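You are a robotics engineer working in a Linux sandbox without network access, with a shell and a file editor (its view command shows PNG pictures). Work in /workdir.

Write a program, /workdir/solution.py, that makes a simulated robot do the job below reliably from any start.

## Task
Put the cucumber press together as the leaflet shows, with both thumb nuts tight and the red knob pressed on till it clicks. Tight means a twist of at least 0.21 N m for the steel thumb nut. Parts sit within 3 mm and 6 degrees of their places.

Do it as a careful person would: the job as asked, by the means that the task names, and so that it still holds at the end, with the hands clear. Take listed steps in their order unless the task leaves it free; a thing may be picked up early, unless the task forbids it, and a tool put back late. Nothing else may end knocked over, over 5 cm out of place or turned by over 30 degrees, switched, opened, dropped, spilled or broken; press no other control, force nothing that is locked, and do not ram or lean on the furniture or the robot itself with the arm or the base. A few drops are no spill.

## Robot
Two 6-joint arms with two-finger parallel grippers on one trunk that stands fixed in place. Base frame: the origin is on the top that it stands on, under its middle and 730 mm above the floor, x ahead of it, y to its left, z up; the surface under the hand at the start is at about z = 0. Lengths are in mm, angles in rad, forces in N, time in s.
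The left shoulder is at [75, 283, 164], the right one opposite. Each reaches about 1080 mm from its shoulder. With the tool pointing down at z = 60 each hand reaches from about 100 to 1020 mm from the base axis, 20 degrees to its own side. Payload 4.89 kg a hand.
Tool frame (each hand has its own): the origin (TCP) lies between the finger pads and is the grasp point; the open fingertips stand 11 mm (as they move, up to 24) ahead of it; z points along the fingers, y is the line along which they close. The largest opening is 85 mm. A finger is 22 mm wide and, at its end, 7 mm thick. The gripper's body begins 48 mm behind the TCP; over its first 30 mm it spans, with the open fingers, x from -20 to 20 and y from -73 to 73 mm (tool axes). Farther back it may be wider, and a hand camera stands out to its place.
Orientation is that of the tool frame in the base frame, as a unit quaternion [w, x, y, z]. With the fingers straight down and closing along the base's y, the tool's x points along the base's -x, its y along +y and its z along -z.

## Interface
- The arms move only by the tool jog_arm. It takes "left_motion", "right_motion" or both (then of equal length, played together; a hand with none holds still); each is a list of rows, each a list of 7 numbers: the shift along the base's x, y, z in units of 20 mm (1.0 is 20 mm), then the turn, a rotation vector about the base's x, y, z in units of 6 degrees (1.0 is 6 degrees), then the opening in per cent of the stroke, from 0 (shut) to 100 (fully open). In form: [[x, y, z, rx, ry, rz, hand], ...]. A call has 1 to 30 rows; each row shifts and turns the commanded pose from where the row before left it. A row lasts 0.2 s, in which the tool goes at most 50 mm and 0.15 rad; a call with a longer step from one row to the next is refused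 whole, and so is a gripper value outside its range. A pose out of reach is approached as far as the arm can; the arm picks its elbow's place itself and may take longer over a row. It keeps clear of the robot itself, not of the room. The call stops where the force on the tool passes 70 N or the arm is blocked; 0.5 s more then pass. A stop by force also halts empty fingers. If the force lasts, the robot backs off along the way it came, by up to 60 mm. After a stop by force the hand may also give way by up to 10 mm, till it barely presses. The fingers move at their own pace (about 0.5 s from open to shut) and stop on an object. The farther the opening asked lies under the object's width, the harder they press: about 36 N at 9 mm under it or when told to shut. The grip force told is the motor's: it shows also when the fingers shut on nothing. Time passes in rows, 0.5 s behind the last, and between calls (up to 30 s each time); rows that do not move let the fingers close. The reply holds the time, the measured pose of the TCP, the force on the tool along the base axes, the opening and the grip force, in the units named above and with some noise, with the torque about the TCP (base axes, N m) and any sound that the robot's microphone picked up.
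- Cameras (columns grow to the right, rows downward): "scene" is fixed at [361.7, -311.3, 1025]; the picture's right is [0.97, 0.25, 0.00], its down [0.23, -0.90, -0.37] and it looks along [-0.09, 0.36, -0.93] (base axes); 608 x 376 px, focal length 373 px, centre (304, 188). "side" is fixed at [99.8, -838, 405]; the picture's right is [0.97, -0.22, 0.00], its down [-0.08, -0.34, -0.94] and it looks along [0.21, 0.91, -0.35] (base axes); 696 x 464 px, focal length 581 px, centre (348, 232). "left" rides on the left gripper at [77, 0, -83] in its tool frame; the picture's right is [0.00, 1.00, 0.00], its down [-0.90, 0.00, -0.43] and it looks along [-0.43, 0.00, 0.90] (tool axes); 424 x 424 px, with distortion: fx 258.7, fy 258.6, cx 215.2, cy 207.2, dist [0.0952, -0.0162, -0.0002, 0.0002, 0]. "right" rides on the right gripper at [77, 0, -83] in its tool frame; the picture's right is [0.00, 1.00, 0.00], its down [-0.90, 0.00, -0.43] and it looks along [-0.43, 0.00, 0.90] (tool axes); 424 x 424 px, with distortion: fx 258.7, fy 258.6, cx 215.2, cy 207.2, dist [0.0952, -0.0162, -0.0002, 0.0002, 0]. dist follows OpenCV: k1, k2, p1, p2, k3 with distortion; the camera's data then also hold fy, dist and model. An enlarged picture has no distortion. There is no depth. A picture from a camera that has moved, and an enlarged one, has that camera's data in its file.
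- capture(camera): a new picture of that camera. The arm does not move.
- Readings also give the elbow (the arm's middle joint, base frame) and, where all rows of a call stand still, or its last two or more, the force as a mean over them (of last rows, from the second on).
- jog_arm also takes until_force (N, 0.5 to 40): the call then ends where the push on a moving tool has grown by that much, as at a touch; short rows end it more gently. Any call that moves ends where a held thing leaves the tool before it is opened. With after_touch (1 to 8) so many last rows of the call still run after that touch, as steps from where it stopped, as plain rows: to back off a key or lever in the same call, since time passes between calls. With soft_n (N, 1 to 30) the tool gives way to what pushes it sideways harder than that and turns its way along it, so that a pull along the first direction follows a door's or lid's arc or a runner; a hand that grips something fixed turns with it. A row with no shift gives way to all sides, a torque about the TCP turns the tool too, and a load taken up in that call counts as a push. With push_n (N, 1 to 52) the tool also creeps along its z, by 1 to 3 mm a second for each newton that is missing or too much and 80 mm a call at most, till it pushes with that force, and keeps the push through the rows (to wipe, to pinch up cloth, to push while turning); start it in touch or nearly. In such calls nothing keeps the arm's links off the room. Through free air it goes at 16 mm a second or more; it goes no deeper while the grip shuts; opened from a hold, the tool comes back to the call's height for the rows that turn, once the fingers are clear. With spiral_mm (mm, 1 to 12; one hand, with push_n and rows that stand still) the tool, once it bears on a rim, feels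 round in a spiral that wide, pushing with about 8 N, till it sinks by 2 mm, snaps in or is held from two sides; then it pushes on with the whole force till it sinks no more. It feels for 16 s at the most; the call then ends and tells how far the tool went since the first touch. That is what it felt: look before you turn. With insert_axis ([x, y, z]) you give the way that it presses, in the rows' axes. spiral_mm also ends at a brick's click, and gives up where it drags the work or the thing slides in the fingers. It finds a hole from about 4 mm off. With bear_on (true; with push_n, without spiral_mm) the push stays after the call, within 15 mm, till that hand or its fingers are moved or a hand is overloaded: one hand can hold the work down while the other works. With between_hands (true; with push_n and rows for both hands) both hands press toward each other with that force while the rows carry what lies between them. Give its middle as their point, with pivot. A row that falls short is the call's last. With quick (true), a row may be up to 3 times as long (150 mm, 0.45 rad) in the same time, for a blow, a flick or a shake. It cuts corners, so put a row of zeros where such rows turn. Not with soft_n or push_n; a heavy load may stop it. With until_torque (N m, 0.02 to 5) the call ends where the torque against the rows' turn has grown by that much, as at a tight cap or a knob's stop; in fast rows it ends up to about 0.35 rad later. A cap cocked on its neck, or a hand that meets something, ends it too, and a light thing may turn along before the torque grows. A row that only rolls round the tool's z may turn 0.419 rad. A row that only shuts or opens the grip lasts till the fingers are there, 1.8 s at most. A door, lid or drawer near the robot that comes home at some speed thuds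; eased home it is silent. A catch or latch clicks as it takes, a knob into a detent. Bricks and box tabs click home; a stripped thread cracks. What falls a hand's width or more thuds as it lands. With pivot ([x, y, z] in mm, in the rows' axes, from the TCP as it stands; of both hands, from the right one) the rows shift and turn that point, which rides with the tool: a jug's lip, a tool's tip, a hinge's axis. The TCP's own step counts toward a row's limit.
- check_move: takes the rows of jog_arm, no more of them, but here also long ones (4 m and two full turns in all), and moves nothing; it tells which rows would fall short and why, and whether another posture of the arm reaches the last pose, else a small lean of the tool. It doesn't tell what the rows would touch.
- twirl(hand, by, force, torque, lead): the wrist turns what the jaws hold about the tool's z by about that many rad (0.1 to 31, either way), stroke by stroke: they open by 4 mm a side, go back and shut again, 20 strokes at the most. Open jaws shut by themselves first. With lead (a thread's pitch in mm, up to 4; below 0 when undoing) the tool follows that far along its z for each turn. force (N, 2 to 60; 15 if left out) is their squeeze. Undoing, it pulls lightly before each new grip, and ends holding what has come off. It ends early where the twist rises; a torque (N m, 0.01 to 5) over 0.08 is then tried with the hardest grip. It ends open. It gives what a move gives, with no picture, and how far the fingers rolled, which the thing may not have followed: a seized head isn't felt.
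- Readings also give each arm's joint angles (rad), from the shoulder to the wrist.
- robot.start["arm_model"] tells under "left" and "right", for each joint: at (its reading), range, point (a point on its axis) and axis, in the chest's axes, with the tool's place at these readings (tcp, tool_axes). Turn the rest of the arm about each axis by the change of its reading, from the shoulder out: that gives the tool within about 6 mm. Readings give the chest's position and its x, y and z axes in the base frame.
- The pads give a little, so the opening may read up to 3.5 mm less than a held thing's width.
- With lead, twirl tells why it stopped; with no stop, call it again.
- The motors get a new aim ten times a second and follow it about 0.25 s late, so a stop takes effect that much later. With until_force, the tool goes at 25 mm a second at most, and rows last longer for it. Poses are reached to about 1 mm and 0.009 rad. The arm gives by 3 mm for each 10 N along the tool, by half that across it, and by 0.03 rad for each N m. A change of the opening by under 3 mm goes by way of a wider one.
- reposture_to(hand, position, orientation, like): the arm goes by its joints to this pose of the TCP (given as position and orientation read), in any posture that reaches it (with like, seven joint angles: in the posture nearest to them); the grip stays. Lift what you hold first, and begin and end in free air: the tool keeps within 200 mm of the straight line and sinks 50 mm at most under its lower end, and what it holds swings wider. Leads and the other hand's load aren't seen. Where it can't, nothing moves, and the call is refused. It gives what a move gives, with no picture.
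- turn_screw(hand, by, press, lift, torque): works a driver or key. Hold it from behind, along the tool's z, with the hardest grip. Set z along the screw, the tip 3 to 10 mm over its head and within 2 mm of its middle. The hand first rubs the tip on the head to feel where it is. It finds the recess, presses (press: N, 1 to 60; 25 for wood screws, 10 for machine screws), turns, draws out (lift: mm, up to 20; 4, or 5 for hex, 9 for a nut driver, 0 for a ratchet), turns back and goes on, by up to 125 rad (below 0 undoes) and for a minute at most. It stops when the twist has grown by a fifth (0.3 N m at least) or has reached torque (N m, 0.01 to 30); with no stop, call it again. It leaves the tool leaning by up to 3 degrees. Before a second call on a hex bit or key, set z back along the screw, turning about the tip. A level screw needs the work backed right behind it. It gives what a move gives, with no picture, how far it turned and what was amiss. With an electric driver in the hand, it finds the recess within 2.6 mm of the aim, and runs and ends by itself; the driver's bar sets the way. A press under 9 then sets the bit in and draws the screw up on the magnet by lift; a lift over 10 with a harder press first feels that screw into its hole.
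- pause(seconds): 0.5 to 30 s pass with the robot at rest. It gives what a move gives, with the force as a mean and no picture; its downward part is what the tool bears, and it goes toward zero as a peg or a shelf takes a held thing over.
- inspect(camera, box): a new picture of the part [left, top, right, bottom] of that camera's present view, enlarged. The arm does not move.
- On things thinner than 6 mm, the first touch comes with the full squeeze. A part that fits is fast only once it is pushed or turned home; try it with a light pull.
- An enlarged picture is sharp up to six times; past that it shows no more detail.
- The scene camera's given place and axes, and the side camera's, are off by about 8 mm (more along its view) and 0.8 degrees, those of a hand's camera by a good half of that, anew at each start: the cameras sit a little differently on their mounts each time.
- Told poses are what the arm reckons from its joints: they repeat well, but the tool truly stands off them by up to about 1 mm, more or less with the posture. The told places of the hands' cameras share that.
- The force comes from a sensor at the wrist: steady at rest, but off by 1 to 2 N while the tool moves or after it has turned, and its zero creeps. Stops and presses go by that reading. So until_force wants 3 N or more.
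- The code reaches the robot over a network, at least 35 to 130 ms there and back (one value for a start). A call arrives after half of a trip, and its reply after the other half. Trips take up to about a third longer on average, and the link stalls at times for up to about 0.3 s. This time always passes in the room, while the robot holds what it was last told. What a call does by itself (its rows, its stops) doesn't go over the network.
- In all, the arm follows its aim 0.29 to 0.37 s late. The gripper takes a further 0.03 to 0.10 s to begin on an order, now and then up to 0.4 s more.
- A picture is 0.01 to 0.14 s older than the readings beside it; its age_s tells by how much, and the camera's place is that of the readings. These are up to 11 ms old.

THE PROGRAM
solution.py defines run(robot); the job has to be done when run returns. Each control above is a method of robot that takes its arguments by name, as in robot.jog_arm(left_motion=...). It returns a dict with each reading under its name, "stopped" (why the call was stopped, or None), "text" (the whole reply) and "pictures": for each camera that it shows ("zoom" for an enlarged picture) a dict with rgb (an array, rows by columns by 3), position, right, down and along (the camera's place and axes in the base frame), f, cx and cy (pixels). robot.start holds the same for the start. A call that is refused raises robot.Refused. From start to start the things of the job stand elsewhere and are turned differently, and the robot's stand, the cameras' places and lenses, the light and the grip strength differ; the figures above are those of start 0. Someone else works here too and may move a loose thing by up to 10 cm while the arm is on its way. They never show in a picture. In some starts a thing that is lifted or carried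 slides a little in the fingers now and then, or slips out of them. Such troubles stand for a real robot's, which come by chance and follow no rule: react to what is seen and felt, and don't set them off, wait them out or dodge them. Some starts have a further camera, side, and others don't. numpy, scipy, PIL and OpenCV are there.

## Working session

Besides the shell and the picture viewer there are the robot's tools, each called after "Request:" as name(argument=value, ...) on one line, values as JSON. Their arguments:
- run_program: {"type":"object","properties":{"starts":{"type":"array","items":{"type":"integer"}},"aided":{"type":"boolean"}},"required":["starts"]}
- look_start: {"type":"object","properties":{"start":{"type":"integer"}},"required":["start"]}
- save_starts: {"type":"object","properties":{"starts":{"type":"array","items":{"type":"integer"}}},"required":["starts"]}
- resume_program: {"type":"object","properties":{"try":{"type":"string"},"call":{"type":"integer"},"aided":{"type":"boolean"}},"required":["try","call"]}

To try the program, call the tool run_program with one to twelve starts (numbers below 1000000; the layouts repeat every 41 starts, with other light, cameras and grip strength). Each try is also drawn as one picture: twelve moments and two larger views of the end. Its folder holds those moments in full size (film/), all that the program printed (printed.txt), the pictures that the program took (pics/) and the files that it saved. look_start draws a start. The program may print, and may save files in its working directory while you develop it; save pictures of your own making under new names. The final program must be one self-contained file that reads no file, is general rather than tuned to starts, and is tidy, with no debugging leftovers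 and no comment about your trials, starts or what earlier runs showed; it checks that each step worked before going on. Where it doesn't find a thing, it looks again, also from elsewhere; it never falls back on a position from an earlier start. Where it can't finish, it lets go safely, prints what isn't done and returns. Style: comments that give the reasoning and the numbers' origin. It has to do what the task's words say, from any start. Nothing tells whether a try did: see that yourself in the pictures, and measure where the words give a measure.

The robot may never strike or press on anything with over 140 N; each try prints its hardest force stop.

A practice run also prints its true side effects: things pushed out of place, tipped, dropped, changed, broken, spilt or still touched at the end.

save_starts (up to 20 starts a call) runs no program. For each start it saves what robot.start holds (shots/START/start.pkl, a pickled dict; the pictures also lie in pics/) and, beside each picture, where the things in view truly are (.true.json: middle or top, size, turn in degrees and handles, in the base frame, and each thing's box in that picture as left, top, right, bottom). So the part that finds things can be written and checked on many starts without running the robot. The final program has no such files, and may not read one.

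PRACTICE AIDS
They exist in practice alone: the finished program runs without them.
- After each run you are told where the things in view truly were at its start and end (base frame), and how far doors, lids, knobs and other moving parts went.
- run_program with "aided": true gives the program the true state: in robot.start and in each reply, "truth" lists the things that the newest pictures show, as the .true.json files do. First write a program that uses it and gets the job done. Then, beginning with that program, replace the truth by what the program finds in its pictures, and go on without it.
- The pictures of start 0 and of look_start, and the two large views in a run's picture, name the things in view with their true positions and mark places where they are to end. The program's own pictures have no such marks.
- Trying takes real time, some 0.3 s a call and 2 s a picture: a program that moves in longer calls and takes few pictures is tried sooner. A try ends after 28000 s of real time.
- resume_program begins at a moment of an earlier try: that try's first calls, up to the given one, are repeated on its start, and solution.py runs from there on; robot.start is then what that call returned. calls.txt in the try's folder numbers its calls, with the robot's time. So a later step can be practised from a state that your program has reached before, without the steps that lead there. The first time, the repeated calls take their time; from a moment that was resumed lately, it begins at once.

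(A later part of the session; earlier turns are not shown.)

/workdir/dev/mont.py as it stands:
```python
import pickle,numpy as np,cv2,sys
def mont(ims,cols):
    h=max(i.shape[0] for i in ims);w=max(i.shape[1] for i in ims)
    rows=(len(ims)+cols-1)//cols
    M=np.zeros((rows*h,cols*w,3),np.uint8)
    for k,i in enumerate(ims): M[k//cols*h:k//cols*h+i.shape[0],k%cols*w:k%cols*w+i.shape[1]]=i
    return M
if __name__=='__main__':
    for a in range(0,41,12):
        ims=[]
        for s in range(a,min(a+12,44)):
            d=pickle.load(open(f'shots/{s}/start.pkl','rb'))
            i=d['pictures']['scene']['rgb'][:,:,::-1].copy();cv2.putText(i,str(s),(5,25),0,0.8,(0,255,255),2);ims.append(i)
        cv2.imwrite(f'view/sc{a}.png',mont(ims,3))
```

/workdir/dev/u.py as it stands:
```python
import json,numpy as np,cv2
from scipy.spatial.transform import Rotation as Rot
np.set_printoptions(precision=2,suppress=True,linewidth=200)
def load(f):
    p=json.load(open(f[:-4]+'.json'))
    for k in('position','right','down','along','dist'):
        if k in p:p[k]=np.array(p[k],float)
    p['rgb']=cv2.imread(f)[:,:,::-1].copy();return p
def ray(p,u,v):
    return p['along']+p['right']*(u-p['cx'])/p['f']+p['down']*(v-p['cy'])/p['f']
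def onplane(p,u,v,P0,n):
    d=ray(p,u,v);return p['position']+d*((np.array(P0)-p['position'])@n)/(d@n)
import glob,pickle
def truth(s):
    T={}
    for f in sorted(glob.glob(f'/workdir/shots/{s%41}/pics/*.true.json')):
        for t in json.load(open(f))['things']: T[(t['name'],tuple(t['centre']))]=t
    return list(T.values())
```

View /workdir/view/a.png

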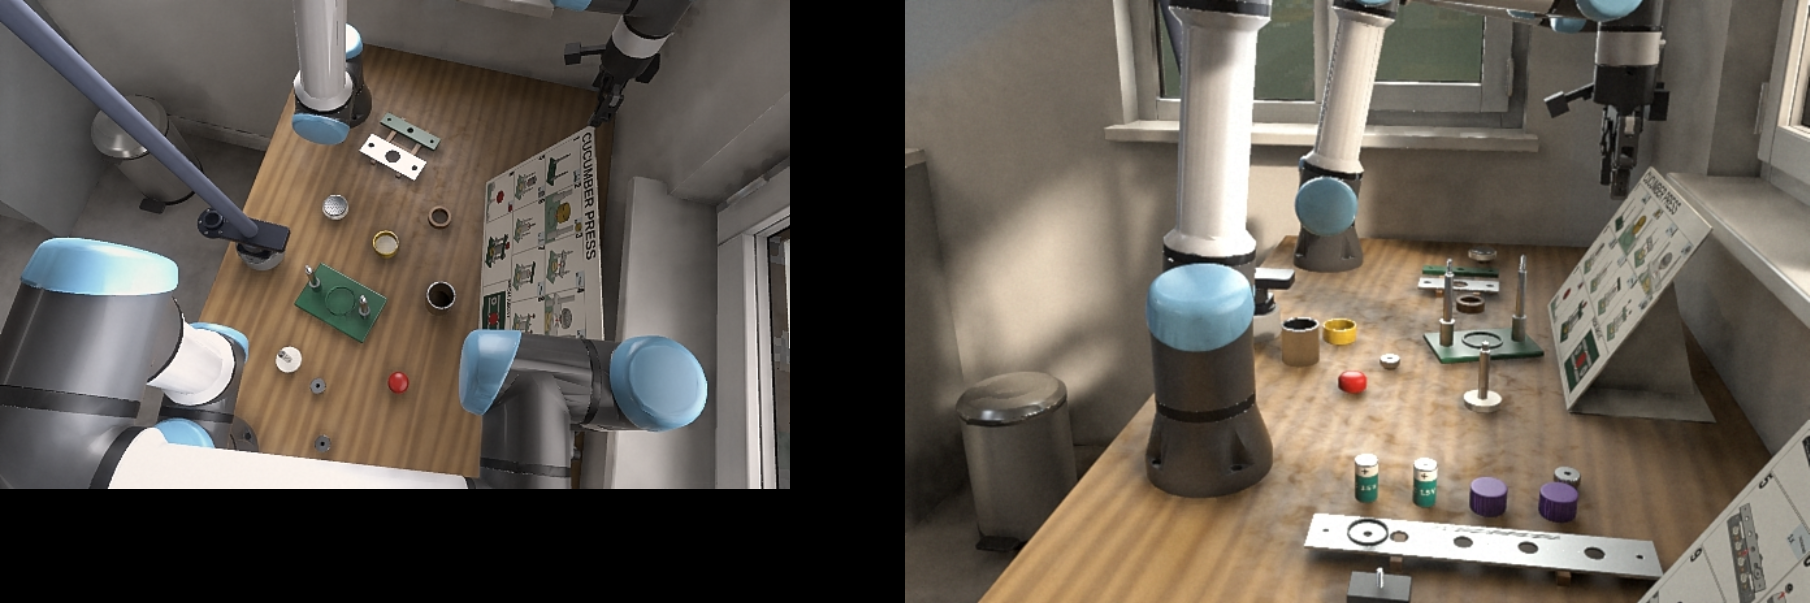

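```bash
cd /workdir; cat >> dev/u.py <<'E'
def tri(ps,uvs):
    A=np.zeros((3,3));b=np.zeros(3)
    for p,uv in zip(ps,uvs):
        d=ray(p,*uv);d/=np.linalg.norm(d);M=np.eye(3)-np.outer(d,d);A+=M;b+=M@p['position']
    return np.linalg.solve(A,b)
def recs(d):
    rec,T=pickle.load(open(d+'/rec.pkl','rb'));fs=sorted(glob.glob(d+'/pics/*_zoom.png'),key=lambda f:int(f.split('/')[-1].split('_')[0]))
    assert len(fs)==len(rec),(len(fs),len(rec))
    for r,f in zip(rec,fs): r[3]['rgb']=cv2.imread(f)[:,:,::-1].copy();r[3]['file']=f
    return rec,T
E
python3 - <<'E'
import sys;sys.path.insert(0,'dev')
from u import *
from mont import mont
a=load('shots/0/pics/000_scene.png');b=load('shots/8/pics/000_side.png')
for n,u,v in(('left sill',(553,8),(1537,136)),('front sill',(633,178),(1668,176)),('clampL',(290,227),(1293,270)),('clampR',(284,251),(1293,279))):
    print(n,tri([a,b],[np.array(u)/1.3,(np.array(v)-[905,0])/1.3]))
for n,u,z in(('left edge',(400,50),0),('left edge',(560,76),0),('near edge',(270,150),0),('front edge',(612,150),0),('floor wall',(230,140),-730),('foot',(281,258),30),('foot',(258,270),30),('leaf',(484,178),0),('leaf',(481,330),0),('leaftop',(594,126),265)):
    print(n,onplane(a,u[0]/1.3,u[1]/1.3,[0,0,z],np.array([0,0,1.])))
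ims=[]
for s in(0,4,6,8,9,12,16,19):
    rec,T=recs(f'runs/011_start{s}')
    ims+=[cv2.resize(r[3]['rgb'][:330,:,::-1],None,fx=.55,fy=.55,interpolation=cv2.INTER_AREA) for r in rec if r[0]=='survey']
print([(r[0],r[3]['f'],r[3]['cx'],r[3]['cy']) for r in rec[:3]])
cv2.imwrite('view/a.png',mont(ims,8))
E
```

```text
left sill [487.99 577.47 261.66]
front sill [686.66 219.56 245.7 ]
clampL [ 65.92  20.01 116.35]
clampR [ 74.67 -33.32 118.9 ]
left edge [136.18 629.77   0.  ]
left edge [565.58 648.66   0.  ]
near edge [-97.72 246.31   0.  ]
front edge [718.01 453.42   0.  ]
floor wall [-606.44  648.4  -730.  ]
foot [ 31.62 -23.54  30.  ]
foot [ -7.46 -61.9   30.  ]
leaf [426.87 298.74   0.  ]
leaf [487.07 -64.45   0.  ]
leaftop [588.83 300.03 265.  ]
[('survey', 272.1, 215.0, 207.4), ('tile', 457.5, 361.7, 348.5), ('tile', 457.8, 72.7, 348.6)]
```

View /workdir/view/a.png

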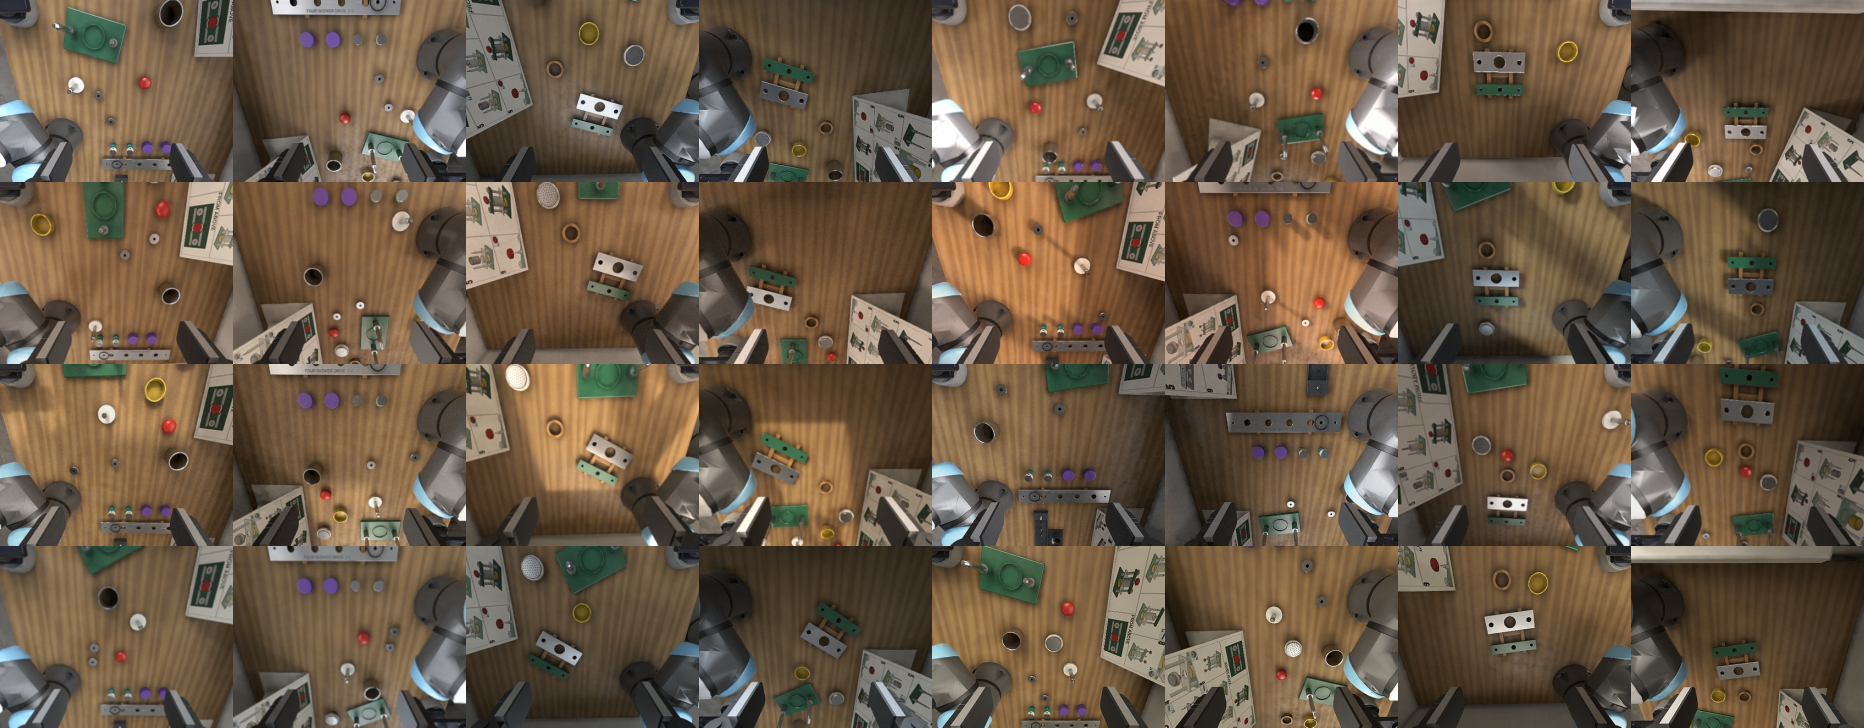

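```bash
cd /workdir && ls && cat dev/u.py && cat dev/x0.py && cat dev/c1.py && cat dev/mont.py dev/m.py
```

```text
dev
pics
runs
shots
solution.py
start0
view
import json,numpy as np,cv2
from scipy.spatial.transform import Rotation as Rot
np.set_printoptions(precision=2,suppress=True,linewidth=200)
def load(f):
    p=json.load(open(f[:-4]+'.json'))
    for k in('position','right','down','along','dist'):
        if k in p:p[k]=np.array(p[k],float)
    p['rgb']=cv2.imread(f)[:,:,::-1].copy();return p
def ray(p,u,v):
    return p['along']+p['right']*(u-p['cx'])/p['f']+p['down']*(v-p['cy'])/p['f']
def onplane(p,u,v,P0,n):
    d=ray(p,u,v);return p['position']+d*((np.array(P0)-p['position'])@n)/(d@n)
import glob,pickle
def truth(s):
    T={}
    for f in sorted(glob.glob(f'/workdir/shots/{s%41}/pics/*.true.json')):
        for t in json.load(open(f))['things']: T[(t['name'],tuple(t['centre']))]=t
    return list(T.values())
def tri(ps,uvs):
    A=np.zeros((3,3));b=np.zeros(3)
    for p,uv in zip(ps,uvs):
        d=ray(p,*uv);d/=np.linalg.norm(d);M=np.eye(3)-np.outer(d,d);A+=M;b+=M@p['position']
    return np.linalg.solve(A,b)
def recs(d):
    rec,T=pickle.load(open(d+'/rec.pkl','rb'));fs=sorted(glob.glob(d+'/pics/*_zoom.png'),key=lambda f:int(f.split('/')[-1].split('_')[0]))
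    assert len(fs)==len(rec),(len(fs),len(rec))
    for r,f in zip(rec,fs): r[3]['rgb']=cv2.imread(f)[:,:,::-1].copy();r[3]['file']=f
    return rec,T
import numpy as np, time, pickle
from scipy.spatial.transform import Rotation as Rot
def proj(p,X):
    d=np.asarray(X,float)-p['position']
    return np.array([p['cx']+p['f']*d@p['right']/(d@p['along']),p['cy']+p['f']*d@p['down']/(d@p['along'])]),d@p['along']
DOWN=np.diag([-1.,1,-1])
def Rz(a): return Rot.from_rotvec([0,0,a]).as_matrix()
def Ry(a): return Rot.from_rotvec([0,a,0]).as_matrix()
def tool(yaw,lean=0): return Rz(yaw)@DOWN@Ry(lean)
LOG=open('log.txt','w')
def log(*a): print(*a,file=LOG,flush=True)
np.set_printoptions(precision=2,suppress=True,linewidth=200)
class X:
    def __init__(s,robot):
        s.r=robot;s.last=robot.start;s.open={h:100 if s.last[h+'_grasp_force']<2 else 0 for h in('left','right')};s.truth=robot.start.get('truth');s.n=0;s.cmd={h:s.pose(h) for h in('left','right')}
    def call(s,name,**k):
        t=time.time();o=getattr(s.r,name)(**k);s.n+=1
        if 'left_position' in o: s.last=o
        s.dt=time.time()-t
        return o
    def pose(s,h):
        q=s.last[h+'_orientation'];return np.array(s.last[h+'_position']),Rot.from_quat([*q[1:],q[0]]).as_matrix()
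    def show(s,h,tag=''):
        o=s.last;log(s.n,tag,o['time'],o[h+'_position'],o[h+'_orientation'],'F',o[h+'_contact_force'],'M',o[h+'_moment'],'w',o[h+'_width'],o[h+'_grasp_force'],'STOP' if o['stopped'] else '',[l for l in o['text'].split('\n') if not l.startswith(('left_','right_','chest','time','left joints','right joints'))])
    def move(s,h,p=None,R=None,opening=None,step=40,still=0,**k):
        p0,R0=s.cmd[h]
        p=p0 if p is None else np.array(p,float);R=R0 if R is None else R
        if opening is not None: s.open[h]=opening
        rv=Rot.from_matrix(R@R0.T).as_rotvec();d=p-p0
        n=int(max(1,np.ceil(np.linalg.norm(d)/step),np.ceil(np.linalg.norm(rv)/0.14)))
        rows=[[*map(float,d/n/20),*map(float,np.degrees(rv)/n/6),s.open[h]]]*n+[[0]*6+[s.open[h]]]*still
        for i in range(0,len(rows),30):
            o=s.call('jog_arm',**{h+'_motion':rows[i:i+30]},**k);s.show(h,'move %s'%p)
            if o['stopped']:break
        s.cmd[h]=s.pose(h) if o['stopped'] or 'commanded pose' in o['text'] or 'out of reach' in o['text'] or 'push_n' in k else (p,R)
        return o
    def grip(s,h,opening,n=1,**k):
        s.open[h]=opening;o=s.call('jog_arm',**{h+'_motion':[[0]*6+[opening]]*n},**k);s.show(h,'grip');return o
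    def zoom(s,cam,P,r):
        p=s.r.start['pictures'][cam];c,z=proj(p,P);r=r*p['f']/z
        H,W=p['rgb'].shape[:2]
        return s.call('inspect',camera=cam,box=[max(0,int(c[0]-r)),max(0,int(c[1]-r)),min(W,int(c[0]+r)),min(H,int(c[1]+r))])
def tip(w): return 11+np.sqrt(57.5**2-(w/2-5.5)**2)-44.0
def travel(x,h,p,yaw,op=100):
    s=1 if h=='left' else -1;B=np.array([60,420.*s])
    def az(p):
        d=p[:2]-B;return np.arctan2(d[1]*-s+0,d[0])*-s+s*np.arcsin(min(1,134/np.linalg.norm(d)))
    p0,R0=x.cmd[h];p=np.array(p,float)
    wrap=lambda a:(a+np.pi)%(2*np.pi)-np.pi
    y0=az(p0)+wrap(np.arctan2(-R0[1,0],-R0[0,0])-az(p0));y1=az(p)+wrap(yaw-az(p))
    t=np.linspace(0,1,400);P=p0+t[:,None]*(p-p0);d=P[:,:2]-B;r=np.linalg.norm(d,axis=1);lim=min(260,r[0],r[-1])
    P[:,:2]=B+d*(np.maximum(r,lim)/r)[:,None];Y=y0+t*(y1-y0)
    c=np.r_[0,np.cumsum(np.maximum(np.linalg.norm(np.diff(P,axis=0),axis=1)/45,abs(np.diff(Y))/.14))]
    n=max(1,int(np.ceil(c[-1])));u=np.linspace(0,c[-1],n+1)
    P=np.stack([np.interp(u,c,P[:,i]) for i in range(3)],1);Y=np.interp(u,c,Y)
    rows=[[*(d/20).tolist(),0,0,float(np.degrees(a)/6),op] for d,a in zip(np.diff(P,axis=0),np.diff(Y))]
    for i in range(0,len(rows),30):
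        o=x.call('jog_arm',**{h+'_motion':rows[i:i+30]});x.show(h,'travel %s'%p)
    x.open[h]=op
    x.cmd[h]=x.pose(h) if o['stopped'] or 'out of reach' in o['text'] else (p,Rz(y1-y0)@R0)
def run(robot):
    x=X(robot);rec=[];t0=time.time()
    T=list(x.truth)
    def snap(h,tag,box):
        o=x.call('inspect',camera=h,box=box);p=dict(o['pictures']['zoom']);p.pop('rgb');rec.append((tag,h,x.pose(h),p,o.get('truth')));return p
    def zoom(h,tag,P,r):
        p,R=x.pose(h);d=R.T@(np.array(P)-p)-[77,0,-83];w=d@[-.43,0,.903];u=d[1]/w;v=d@[-.903,0,-.43]/w;k=1+.0952*(u*u+v*v)
        c=np.array([215+258.7*u*k,207+258.7*v*k]);q=max(35,r*258/w);c=np.clip(c,q,424-q)
        snap(h,tag,[int(c[0]-q),int(c[1]-q),int(c[0]+q),int(c[1]+q)])
    def over(h,c,z,yaw): travel(x,h,[c[0]+77*np.cos(yaw),c[1]+77*np.sin(yaw),z],yaw)
    for h in('left','right'): x.move(h,[*x.pose(h)[0][:2],400],tool(0))
    order=sorted(('left','right'),key=lambda h:-abs(x.pose(h)[0][1]-(420 if h=='left' else -420)))
    for h in order: s=1 if h=='left' else -1;travel(x,h,[380,330*s,400],0)
    def park(h): s=1 if h=='left' else -1;travel(x,h,[-90,200*s,400],-s*1.6)
    park('left')
    for h in('right','left'):
        s=1 if h=='left' else -1
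        for c,yaw in (((280,100*s),s*1.57),((330,450*s),-s*1.57)):
            over(h,c,410,yaw)
            snap(h,'survey',[0,0,424,424]);snap(h,'tile',[0,0,250,250]);snap(h,'tile',[174,0,424,250])
        b=[t for t in T if t['name']=='press base'][0];c=b['centre']
        for z,yaw in ((330,-s*.8+1.9),(240,-s*.8),(240,-s*.8-1.9)):
            over(h,c,z,yaw);snap(h,'near:press base',[90,0,340,250])
            a=np.radians(b['yaw'])
            for k in(1,-1):zoom(h,'tip',[c[0]+k*60*np.cos(a),c[1]+k*60*np.sin(a),153],20)
        for t in sorted(T,key=lambda t:t['centre'][1]*s):
            c=t['centre']
            if t['name'].split()[-1] not in('cup','shelf','funnel','barrel','plunger','yoke','nut','knob') or c[1]*s<0:continue
            d=np.array(c[:2])-[60,420*s];yaw=np.arctan2(d[1],d[0]);r=np.linalg.norm(d)
            cc=np.array([60,420*s])+d/r*max(r,180)
            if c[0]>400: yaw=-s*1.9
            over(h,cc,230,yaw);snap(h,'near:'+t['name'],[90,0,340,250]);zoom(h,'zoom:'+t['name'],c,t['size'][0]/2+18)
        if h=='right':park(h)
    x.call('capture',camera='scene')
    pickle.dump((rec,T),open('rec.pkl','wb'));log('real',t0,time.time())
import pickle,numpy as np,cv2,sys
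def mont(ims,cols):
    h=max(i.shape[0] for i in ims);w=max(i.shape[1] for i in ims)
    rows=(len(ims)+cols-1)//cols
    M=np.zeros((rows*h,cols*w,3),np.uint8)
    for k,i in enumerate(ims): M[k//cols*h:k//cols*h+i.shape[0],k%cols*w:k%cols*w+i.shape[1]]=i
    return M
if __name__=='__main__':
    for a in range(0,41,12):
        ims=[]
        for s in range(a,min(a+12,44)):
            d=pickle.load(open(f'shots/{s}/start.pkl','rb'))
            i=d['pictures']['scene']['rgb'][:,:,::-1].copy();cv2.putText(i,str(s),(5,25),0,0.8,(0,255,255),2);ims.append(i)
        cv2.imwrite(f'view/sc{a}.png',mont(ims,3))
import sys,cv2,numpy as np
sys.path.insert(0,'/workdir/dev')
from mont import mont
# usage: m.py out cols scale files...
out,cols,sc=sys.argv[1],int(sys.argv[2]),float(sys.argv[3])
ims=[]
for f in sys.argv[4:]:
    i=cv2.imread(f); i=cv2.resize(i,None,fx=sc,fy=sc,interpolation=cv2.INTER_CUBIC if sc>1 else cv2.INTER_AREA)
    cv2.putText(i,f.split('/')[-1][:-4],(3,14),0,0.45,(0,255,255),1);ims.append(i)
M=mont(ims,cols);cv2.imwrite('/workdir/view/'+out+'.png',M);print(M.shape)
```

```bash
cd /workdir && ls runs dev view | head -120 && cat shots/0/pics/000_scene.true.json | head -c 3000
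```

```text
dev:
c1.py
m.py
mont.py
src
summ.py
u.py
x0.py

runs:
004_start2
005_start2
006_start2
007_start2
008_start2
009_start8
010_start30
011_start0
011_start12
011_start16
011_start19
011_start4
011_start6
011_start8
011_start9

view:
a.png
b.png
sc0.png
sc12.png
sc24.png
sc36.png
{"time_s": 0.0, "things": [{"name": "press base", "centre": [202.0, -75.0, 76.0], "size": [170.0, 110.0, 153.0], "yaw": 165.0, "tilt": 0, "foot_top_z": [0.0, 153.0], "box": [226, 202, 298, 264]}, {"name": "juice cup", "centre": [263.0, 74.0, 13.0], "size": [56.0, 56.0, 26.0], "yaw": 47.0, "tilt": 0, "foot_top_z": [0.0, 26.0], "box": [287, 178, 307, 199]}, {"name": "press shelf", "centre": [223.0, 295.0, 15.0], "size": [152.0, 56.0, 6.0], "yaw": -17.0, "tilt": 0, "foot_top_z": [12.0, 18.0], "box": [277, 103, 328, 139]}, {"name": "strainer funnel", "centre": [130.0, 131.0, 16.0], "size": [58.0, 58.0, 32.0], "yaw": 12.0, "tilt": 0, "foot_top_z": [0.0, 32.0], "box": [248, 150, 268, 169]}, {"name": "press barrel", "centre": [404.0, -23.0, 30.0], "size": [58.0, 58.0, 60.0], "yaw": 4.0, "tilt": 0, "foot_top_z": [0.0, 60.0], "box": [327, 217, 350, 243]}, {"name": "press plunger", "centre": [134.0, -217.0, 47.0], "size": [51.0, 51.0, 94.0], "yaw": 87.0, "tilt": 0, "foot_top_z": [0.0, 94.0], "box": [212, 267, 232, 287]}, {"name": "press yoke", "centre": [247.0, 374.0, 17.0], "size": [152.0, 34.0, 10.0], "yaw": -17.0, "tilt": 0, "foot_top_z": [12.0, 22.0], "box": [292, 86, 339, 117]}, {"name": "steel thumb nut", "centre": [207.0, -252.0, 8.0], "size": [30.0, 30.0, 16.0], "yaw": -32.0, "tilt": 0, "foot_top_z": [0.0, 16.0], "box": [239, 291, 251, 303]}, {"name": "steel thumb nut", "centre": [247.0, -352.0, 8.0], "size": [30.0, 30.0, 16.0], "yaw": 94.0, "tilt": 0, "foot_top_z": [0.0, 16.0], "box": [242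, 335, 255, 348]}, {"name": "palm knob", "centre": [361.0, -208.0, 13.0], "size": [42.0, 42.0, 26.0], "yaw": 63.0, "tilt": 0, "foot_top_z": [0.0, 26.0], "box": [298, 286, 315, 303]}, {"name": "cucumber press leaflet", "centre": [575.0, 93.0, 133.0], "size": [420.0, 193.0, 265.0], "yaw": -83.0, "tilt": 0, "foot_top_z": [0.0, 265.0], "box": [368, 97, 465, 262]}, {"name": "strainer rest", "centre": [365.0, 170.0, 9.0], "size": [52.0, 52.0, 18.0], "yaw": -90.0, "tilt": 0, "foot_top_z": [0.0, 18.0], "box": [329, 158, 347, 177]}, {"name": "cell cap", "centre": [465.0, -465.0, 13.0], "size": [40.0, 40.0, 26.0], "yaw": -90.0, "tilt": 0, "foot_top_z": [0.0, 26.0]}, {"name": "cell cap", "centre": [390.0, -465.0, 13.0], "size": [40.0, 40.0, 26.0], "yaw": -90.0, "tilt": 0, "foot_top_z": [0.0, 26.0]}]}
```

View /workdir/start0/pics/000_side.png

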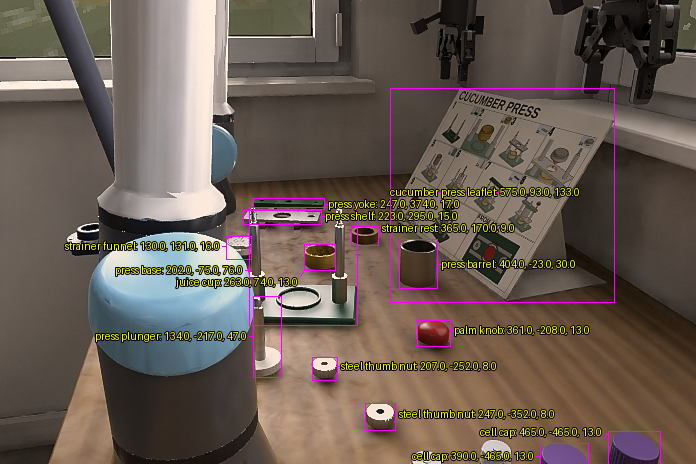

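```bash
cd /workdir && python3 -c "
import sys;sys.path.insert(0,'dev')
from u import *
rec,T=recs('runs/011_start0')
for i,r in enumerate(rec): print(i,r[0],r[1],r[2][0],r[3]['f'],r[3]['file'].split('/')[-1])
" | head -60; ls runs/010_start30/pics | head -100 | tr '\n' ' '; ls runs/008_start2/pics | grep png | tr '\n' ' '
```

```text
0 survey right [ 280.4 -176.5  408.8] 272.1 009_zoom.png
1 tile right [ 280.4 -176.5  408.8] 457.5 010_zoom.png
2 tile right [ 280.4 -176.5  408.8] 457.8 011_zoom.png
3 survey right [ 330.9 -371.9  408.9] 272.1 014_zoom.png
4 tile right [ 330.9 -371.9  408.9] 457.5 015_zoom.png
5 tile right [ 330.9 -371.9  408.9] 457.8 016_zoom.png
6 near:press base right [132.8 -40.9 328.8] 448.8 018_zoom.png
7 tip right [132.8 -40.9 328.8] 1572.0 019_zoom.png
8 tip right [132.8 -40.9 328.8] 1608.4 020_zoom.png
9 near:press base right [256.8 -18.3 239.2] 448.8 023_zoom.png
10 tip right [256.8 -18.3 239.2] 1535.6 024_zoom.png
11 tip right [256.8 -18.3 239.2] 1595.5 025_zoom.png
12 near:press base right [ 238.  -142.   239.6] 448.8 027_zoom.png
13 tip right [ 238.  -142.   239.6] 1512.3 028_zoom.png
14 tip right [ 238.  -142.   239.6] 1584.5 029_zoom.png
15 near:press barrel right [381.4  52.3 228.5] 448.8 032_zoom.png
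16 zoom:press barrel right [381.4  52.3 228.5] 1156.4 033_zoom.png
17 near:palm knob right [ 426.3 -162.6  228.2] 448.8 035_zoom.png
18 zoom:palm knob right [ 426.3 -162.6  228.2] 1481.6 036_zoom.png
19 near:press plunger right [ 162.8 -143.3  227.8] 448.8 039_zoom.png
20 zoom:press plunger right [ 162.8 -143.3  227.8] 1169.1 040_zoom.png
21 near:steel thumb nut right [ 259.7 -193.   228.1] 448.8 042_zoom.png
22 zoom:steel thumb nut right [ 259.7 -193.   228.1] 1588.2 043_zoom.png
23 near:steel thumb nut right [ 321.2 -324.1  228.2] 448.8 045_zoom.png
24 zoom:steel thumb nut right [ 321.2 -324.1  228.2] 1588.2 046_zoom.png
25 survey left [280.1 177.5 409.4] 272.1 050_zoom.png
26 tile left [280.1 177.5 409.4] 457.5 051_zoom.png
27 tile left [280.1 177.5 409.4] 457.8 053_zoom.png
28 survey left [330.5 372.  408.9] 272.1 056_zoom.png
29 tile left [330.5 372.  408.9] 457.5 057_zoom.png
30 tile left [330.5 372.  408.9] 457.8 058_zoom.png
31 near:press base left [236.7  -7.5 329.7] 448.8 060_zoom.png
32 tip left [236.7  -7.5 329.7] 1602.8 061_zoom.png
33 tip left [236.7  -7.5 329.7] 1595.5 063_zoom.png
34 near:press base left [ 254.4 -131.3  239.9] 448.8 065_zoom.png
35 tip left [ 254.4 -131.3  239.9] 1429.9 066_zoom.png
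36 tip left [ 254.4 -131.3  239.9] 1579.2 067_zoom.png
37 near:press base left [ 131.3 -108.6  239.8] 448.8 070_zoom.png
38 tip left [ 131.3 -108.6  239.8] 1582.8 071_zoom.png
39 tip left [ 131.3 -108.6  239.8] 1467.5 072_zoom.png
40 near:juice cup left [300.4   7.2 229.9] 448.8 074_zoom.png
41 zoom:juice cup left [300.4   7.2 229.9] 1262.4 075_zoom.png
42 near:strainer funnel left [146.6  55.6 229.7] 448.8 077_zoom.png
43 zoom:strainer funnel left [146.6  55.6 229.7] 1220.4 078_zoom.png
44 near:press shelf left [282.7 247.8 229.9] 448.8 081_zoom.png
45 zoom:press shelf left [282.7 247.8 229.9] 613.4 082_zoom.png
46 near:press yoke left [320.  354.7 230.1] 448.8 084_zoom.png
47 zoom:press yoke left [320.  354.7 230.1] 613.4 085_zoom.png
000_left.json 000_left.png 000_right.json 000_right.png 000_scene.json 000_scene.png 000_side.json 000_side.png 007_right.json 007_right.png 009_right.json 009_right.png 012_right.json 012_right.png 014_right.json 014_right.png 015_scene.json 015_scene.png 019_scene.json 019_scene.png 026_scene.json 026_scene.png 029_left.json 029_left.png 030_zoom.json 030_zoom.png 033_left.json 033_left.png 034_zoom.json 034_zoom.png 037_left.json 037_left.png 038_zoom.json 038_zoom.png 041_scene.json 041_scene.png 044_scene.json 044_scene.png 051_scene.json 051_scene.png 054_left.json 054_left.png 055_zoom.json 055_zoom.png 059_left.json 059_left.png 060_zoom.json 060_zoom.png 064_left.json 064_left.png 065_zoom.json 065_zoom.png 067_scene.json 067_scene.png 070_scene.json 070_scene.png 077_scene.json 077_scene.png 080_left.json 080_left.png 081_zoom.json 081_zoom.png 092_left.json 092_left.png 093_zoom.json 093_zoom.png 096_left.json 096_left.png 097_zoom.json 097_zoom.png 100_scene.json 100_scene.png 103_scene.json 103_scene.png 109_scene.json 109_scene.png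 112_right.json 112_right.png 113_zoom.json 113_zoom.png 123_right.json 123_right.png 124_zoom.json 124_zoom.png 127_right.json 127_right.png 128_zoom.json 128_zoom.png 130_scene.json 130_scene.png 133_scene.json 133_scene.png 139_scene.json 139_scene.png 142_right.json 142_right.png 143_zoom.json 143_zoom.png 145_right.json 145_right.png 000_left.png 000_right.png 000_scene.png 000_side.png 003_zoom.png 004_zoom.png 005_scene.png 011_right.png 013_right.png 016_zoom.png 018_zoom.png 025_scene.png 031_right.png 033_right.png 036_zoom.png 038_zoom.png 045_scene.png 051_right.png 054_right.png 056_zoom.png 059_zoom.png 065_scene.png 071_right.png 073_right.png 075_zoom.png 078_zoom.png 086_scene.png 092_left.png 095_left.png 097_zoom.png 099_zoom.png 105_scene.png 111_left.png 113_left.png 115_zoom.png 118_zoom.png 
```

```bash
cd /workdir && d=runs/011_start0/pics; python3 dev/m.py a 5 0.75 $d/{018,019,023,024,033,036,040,043,075,078,082,085,074,039,081}_zoom.png
```

```text
(954, 1590, 3)
```

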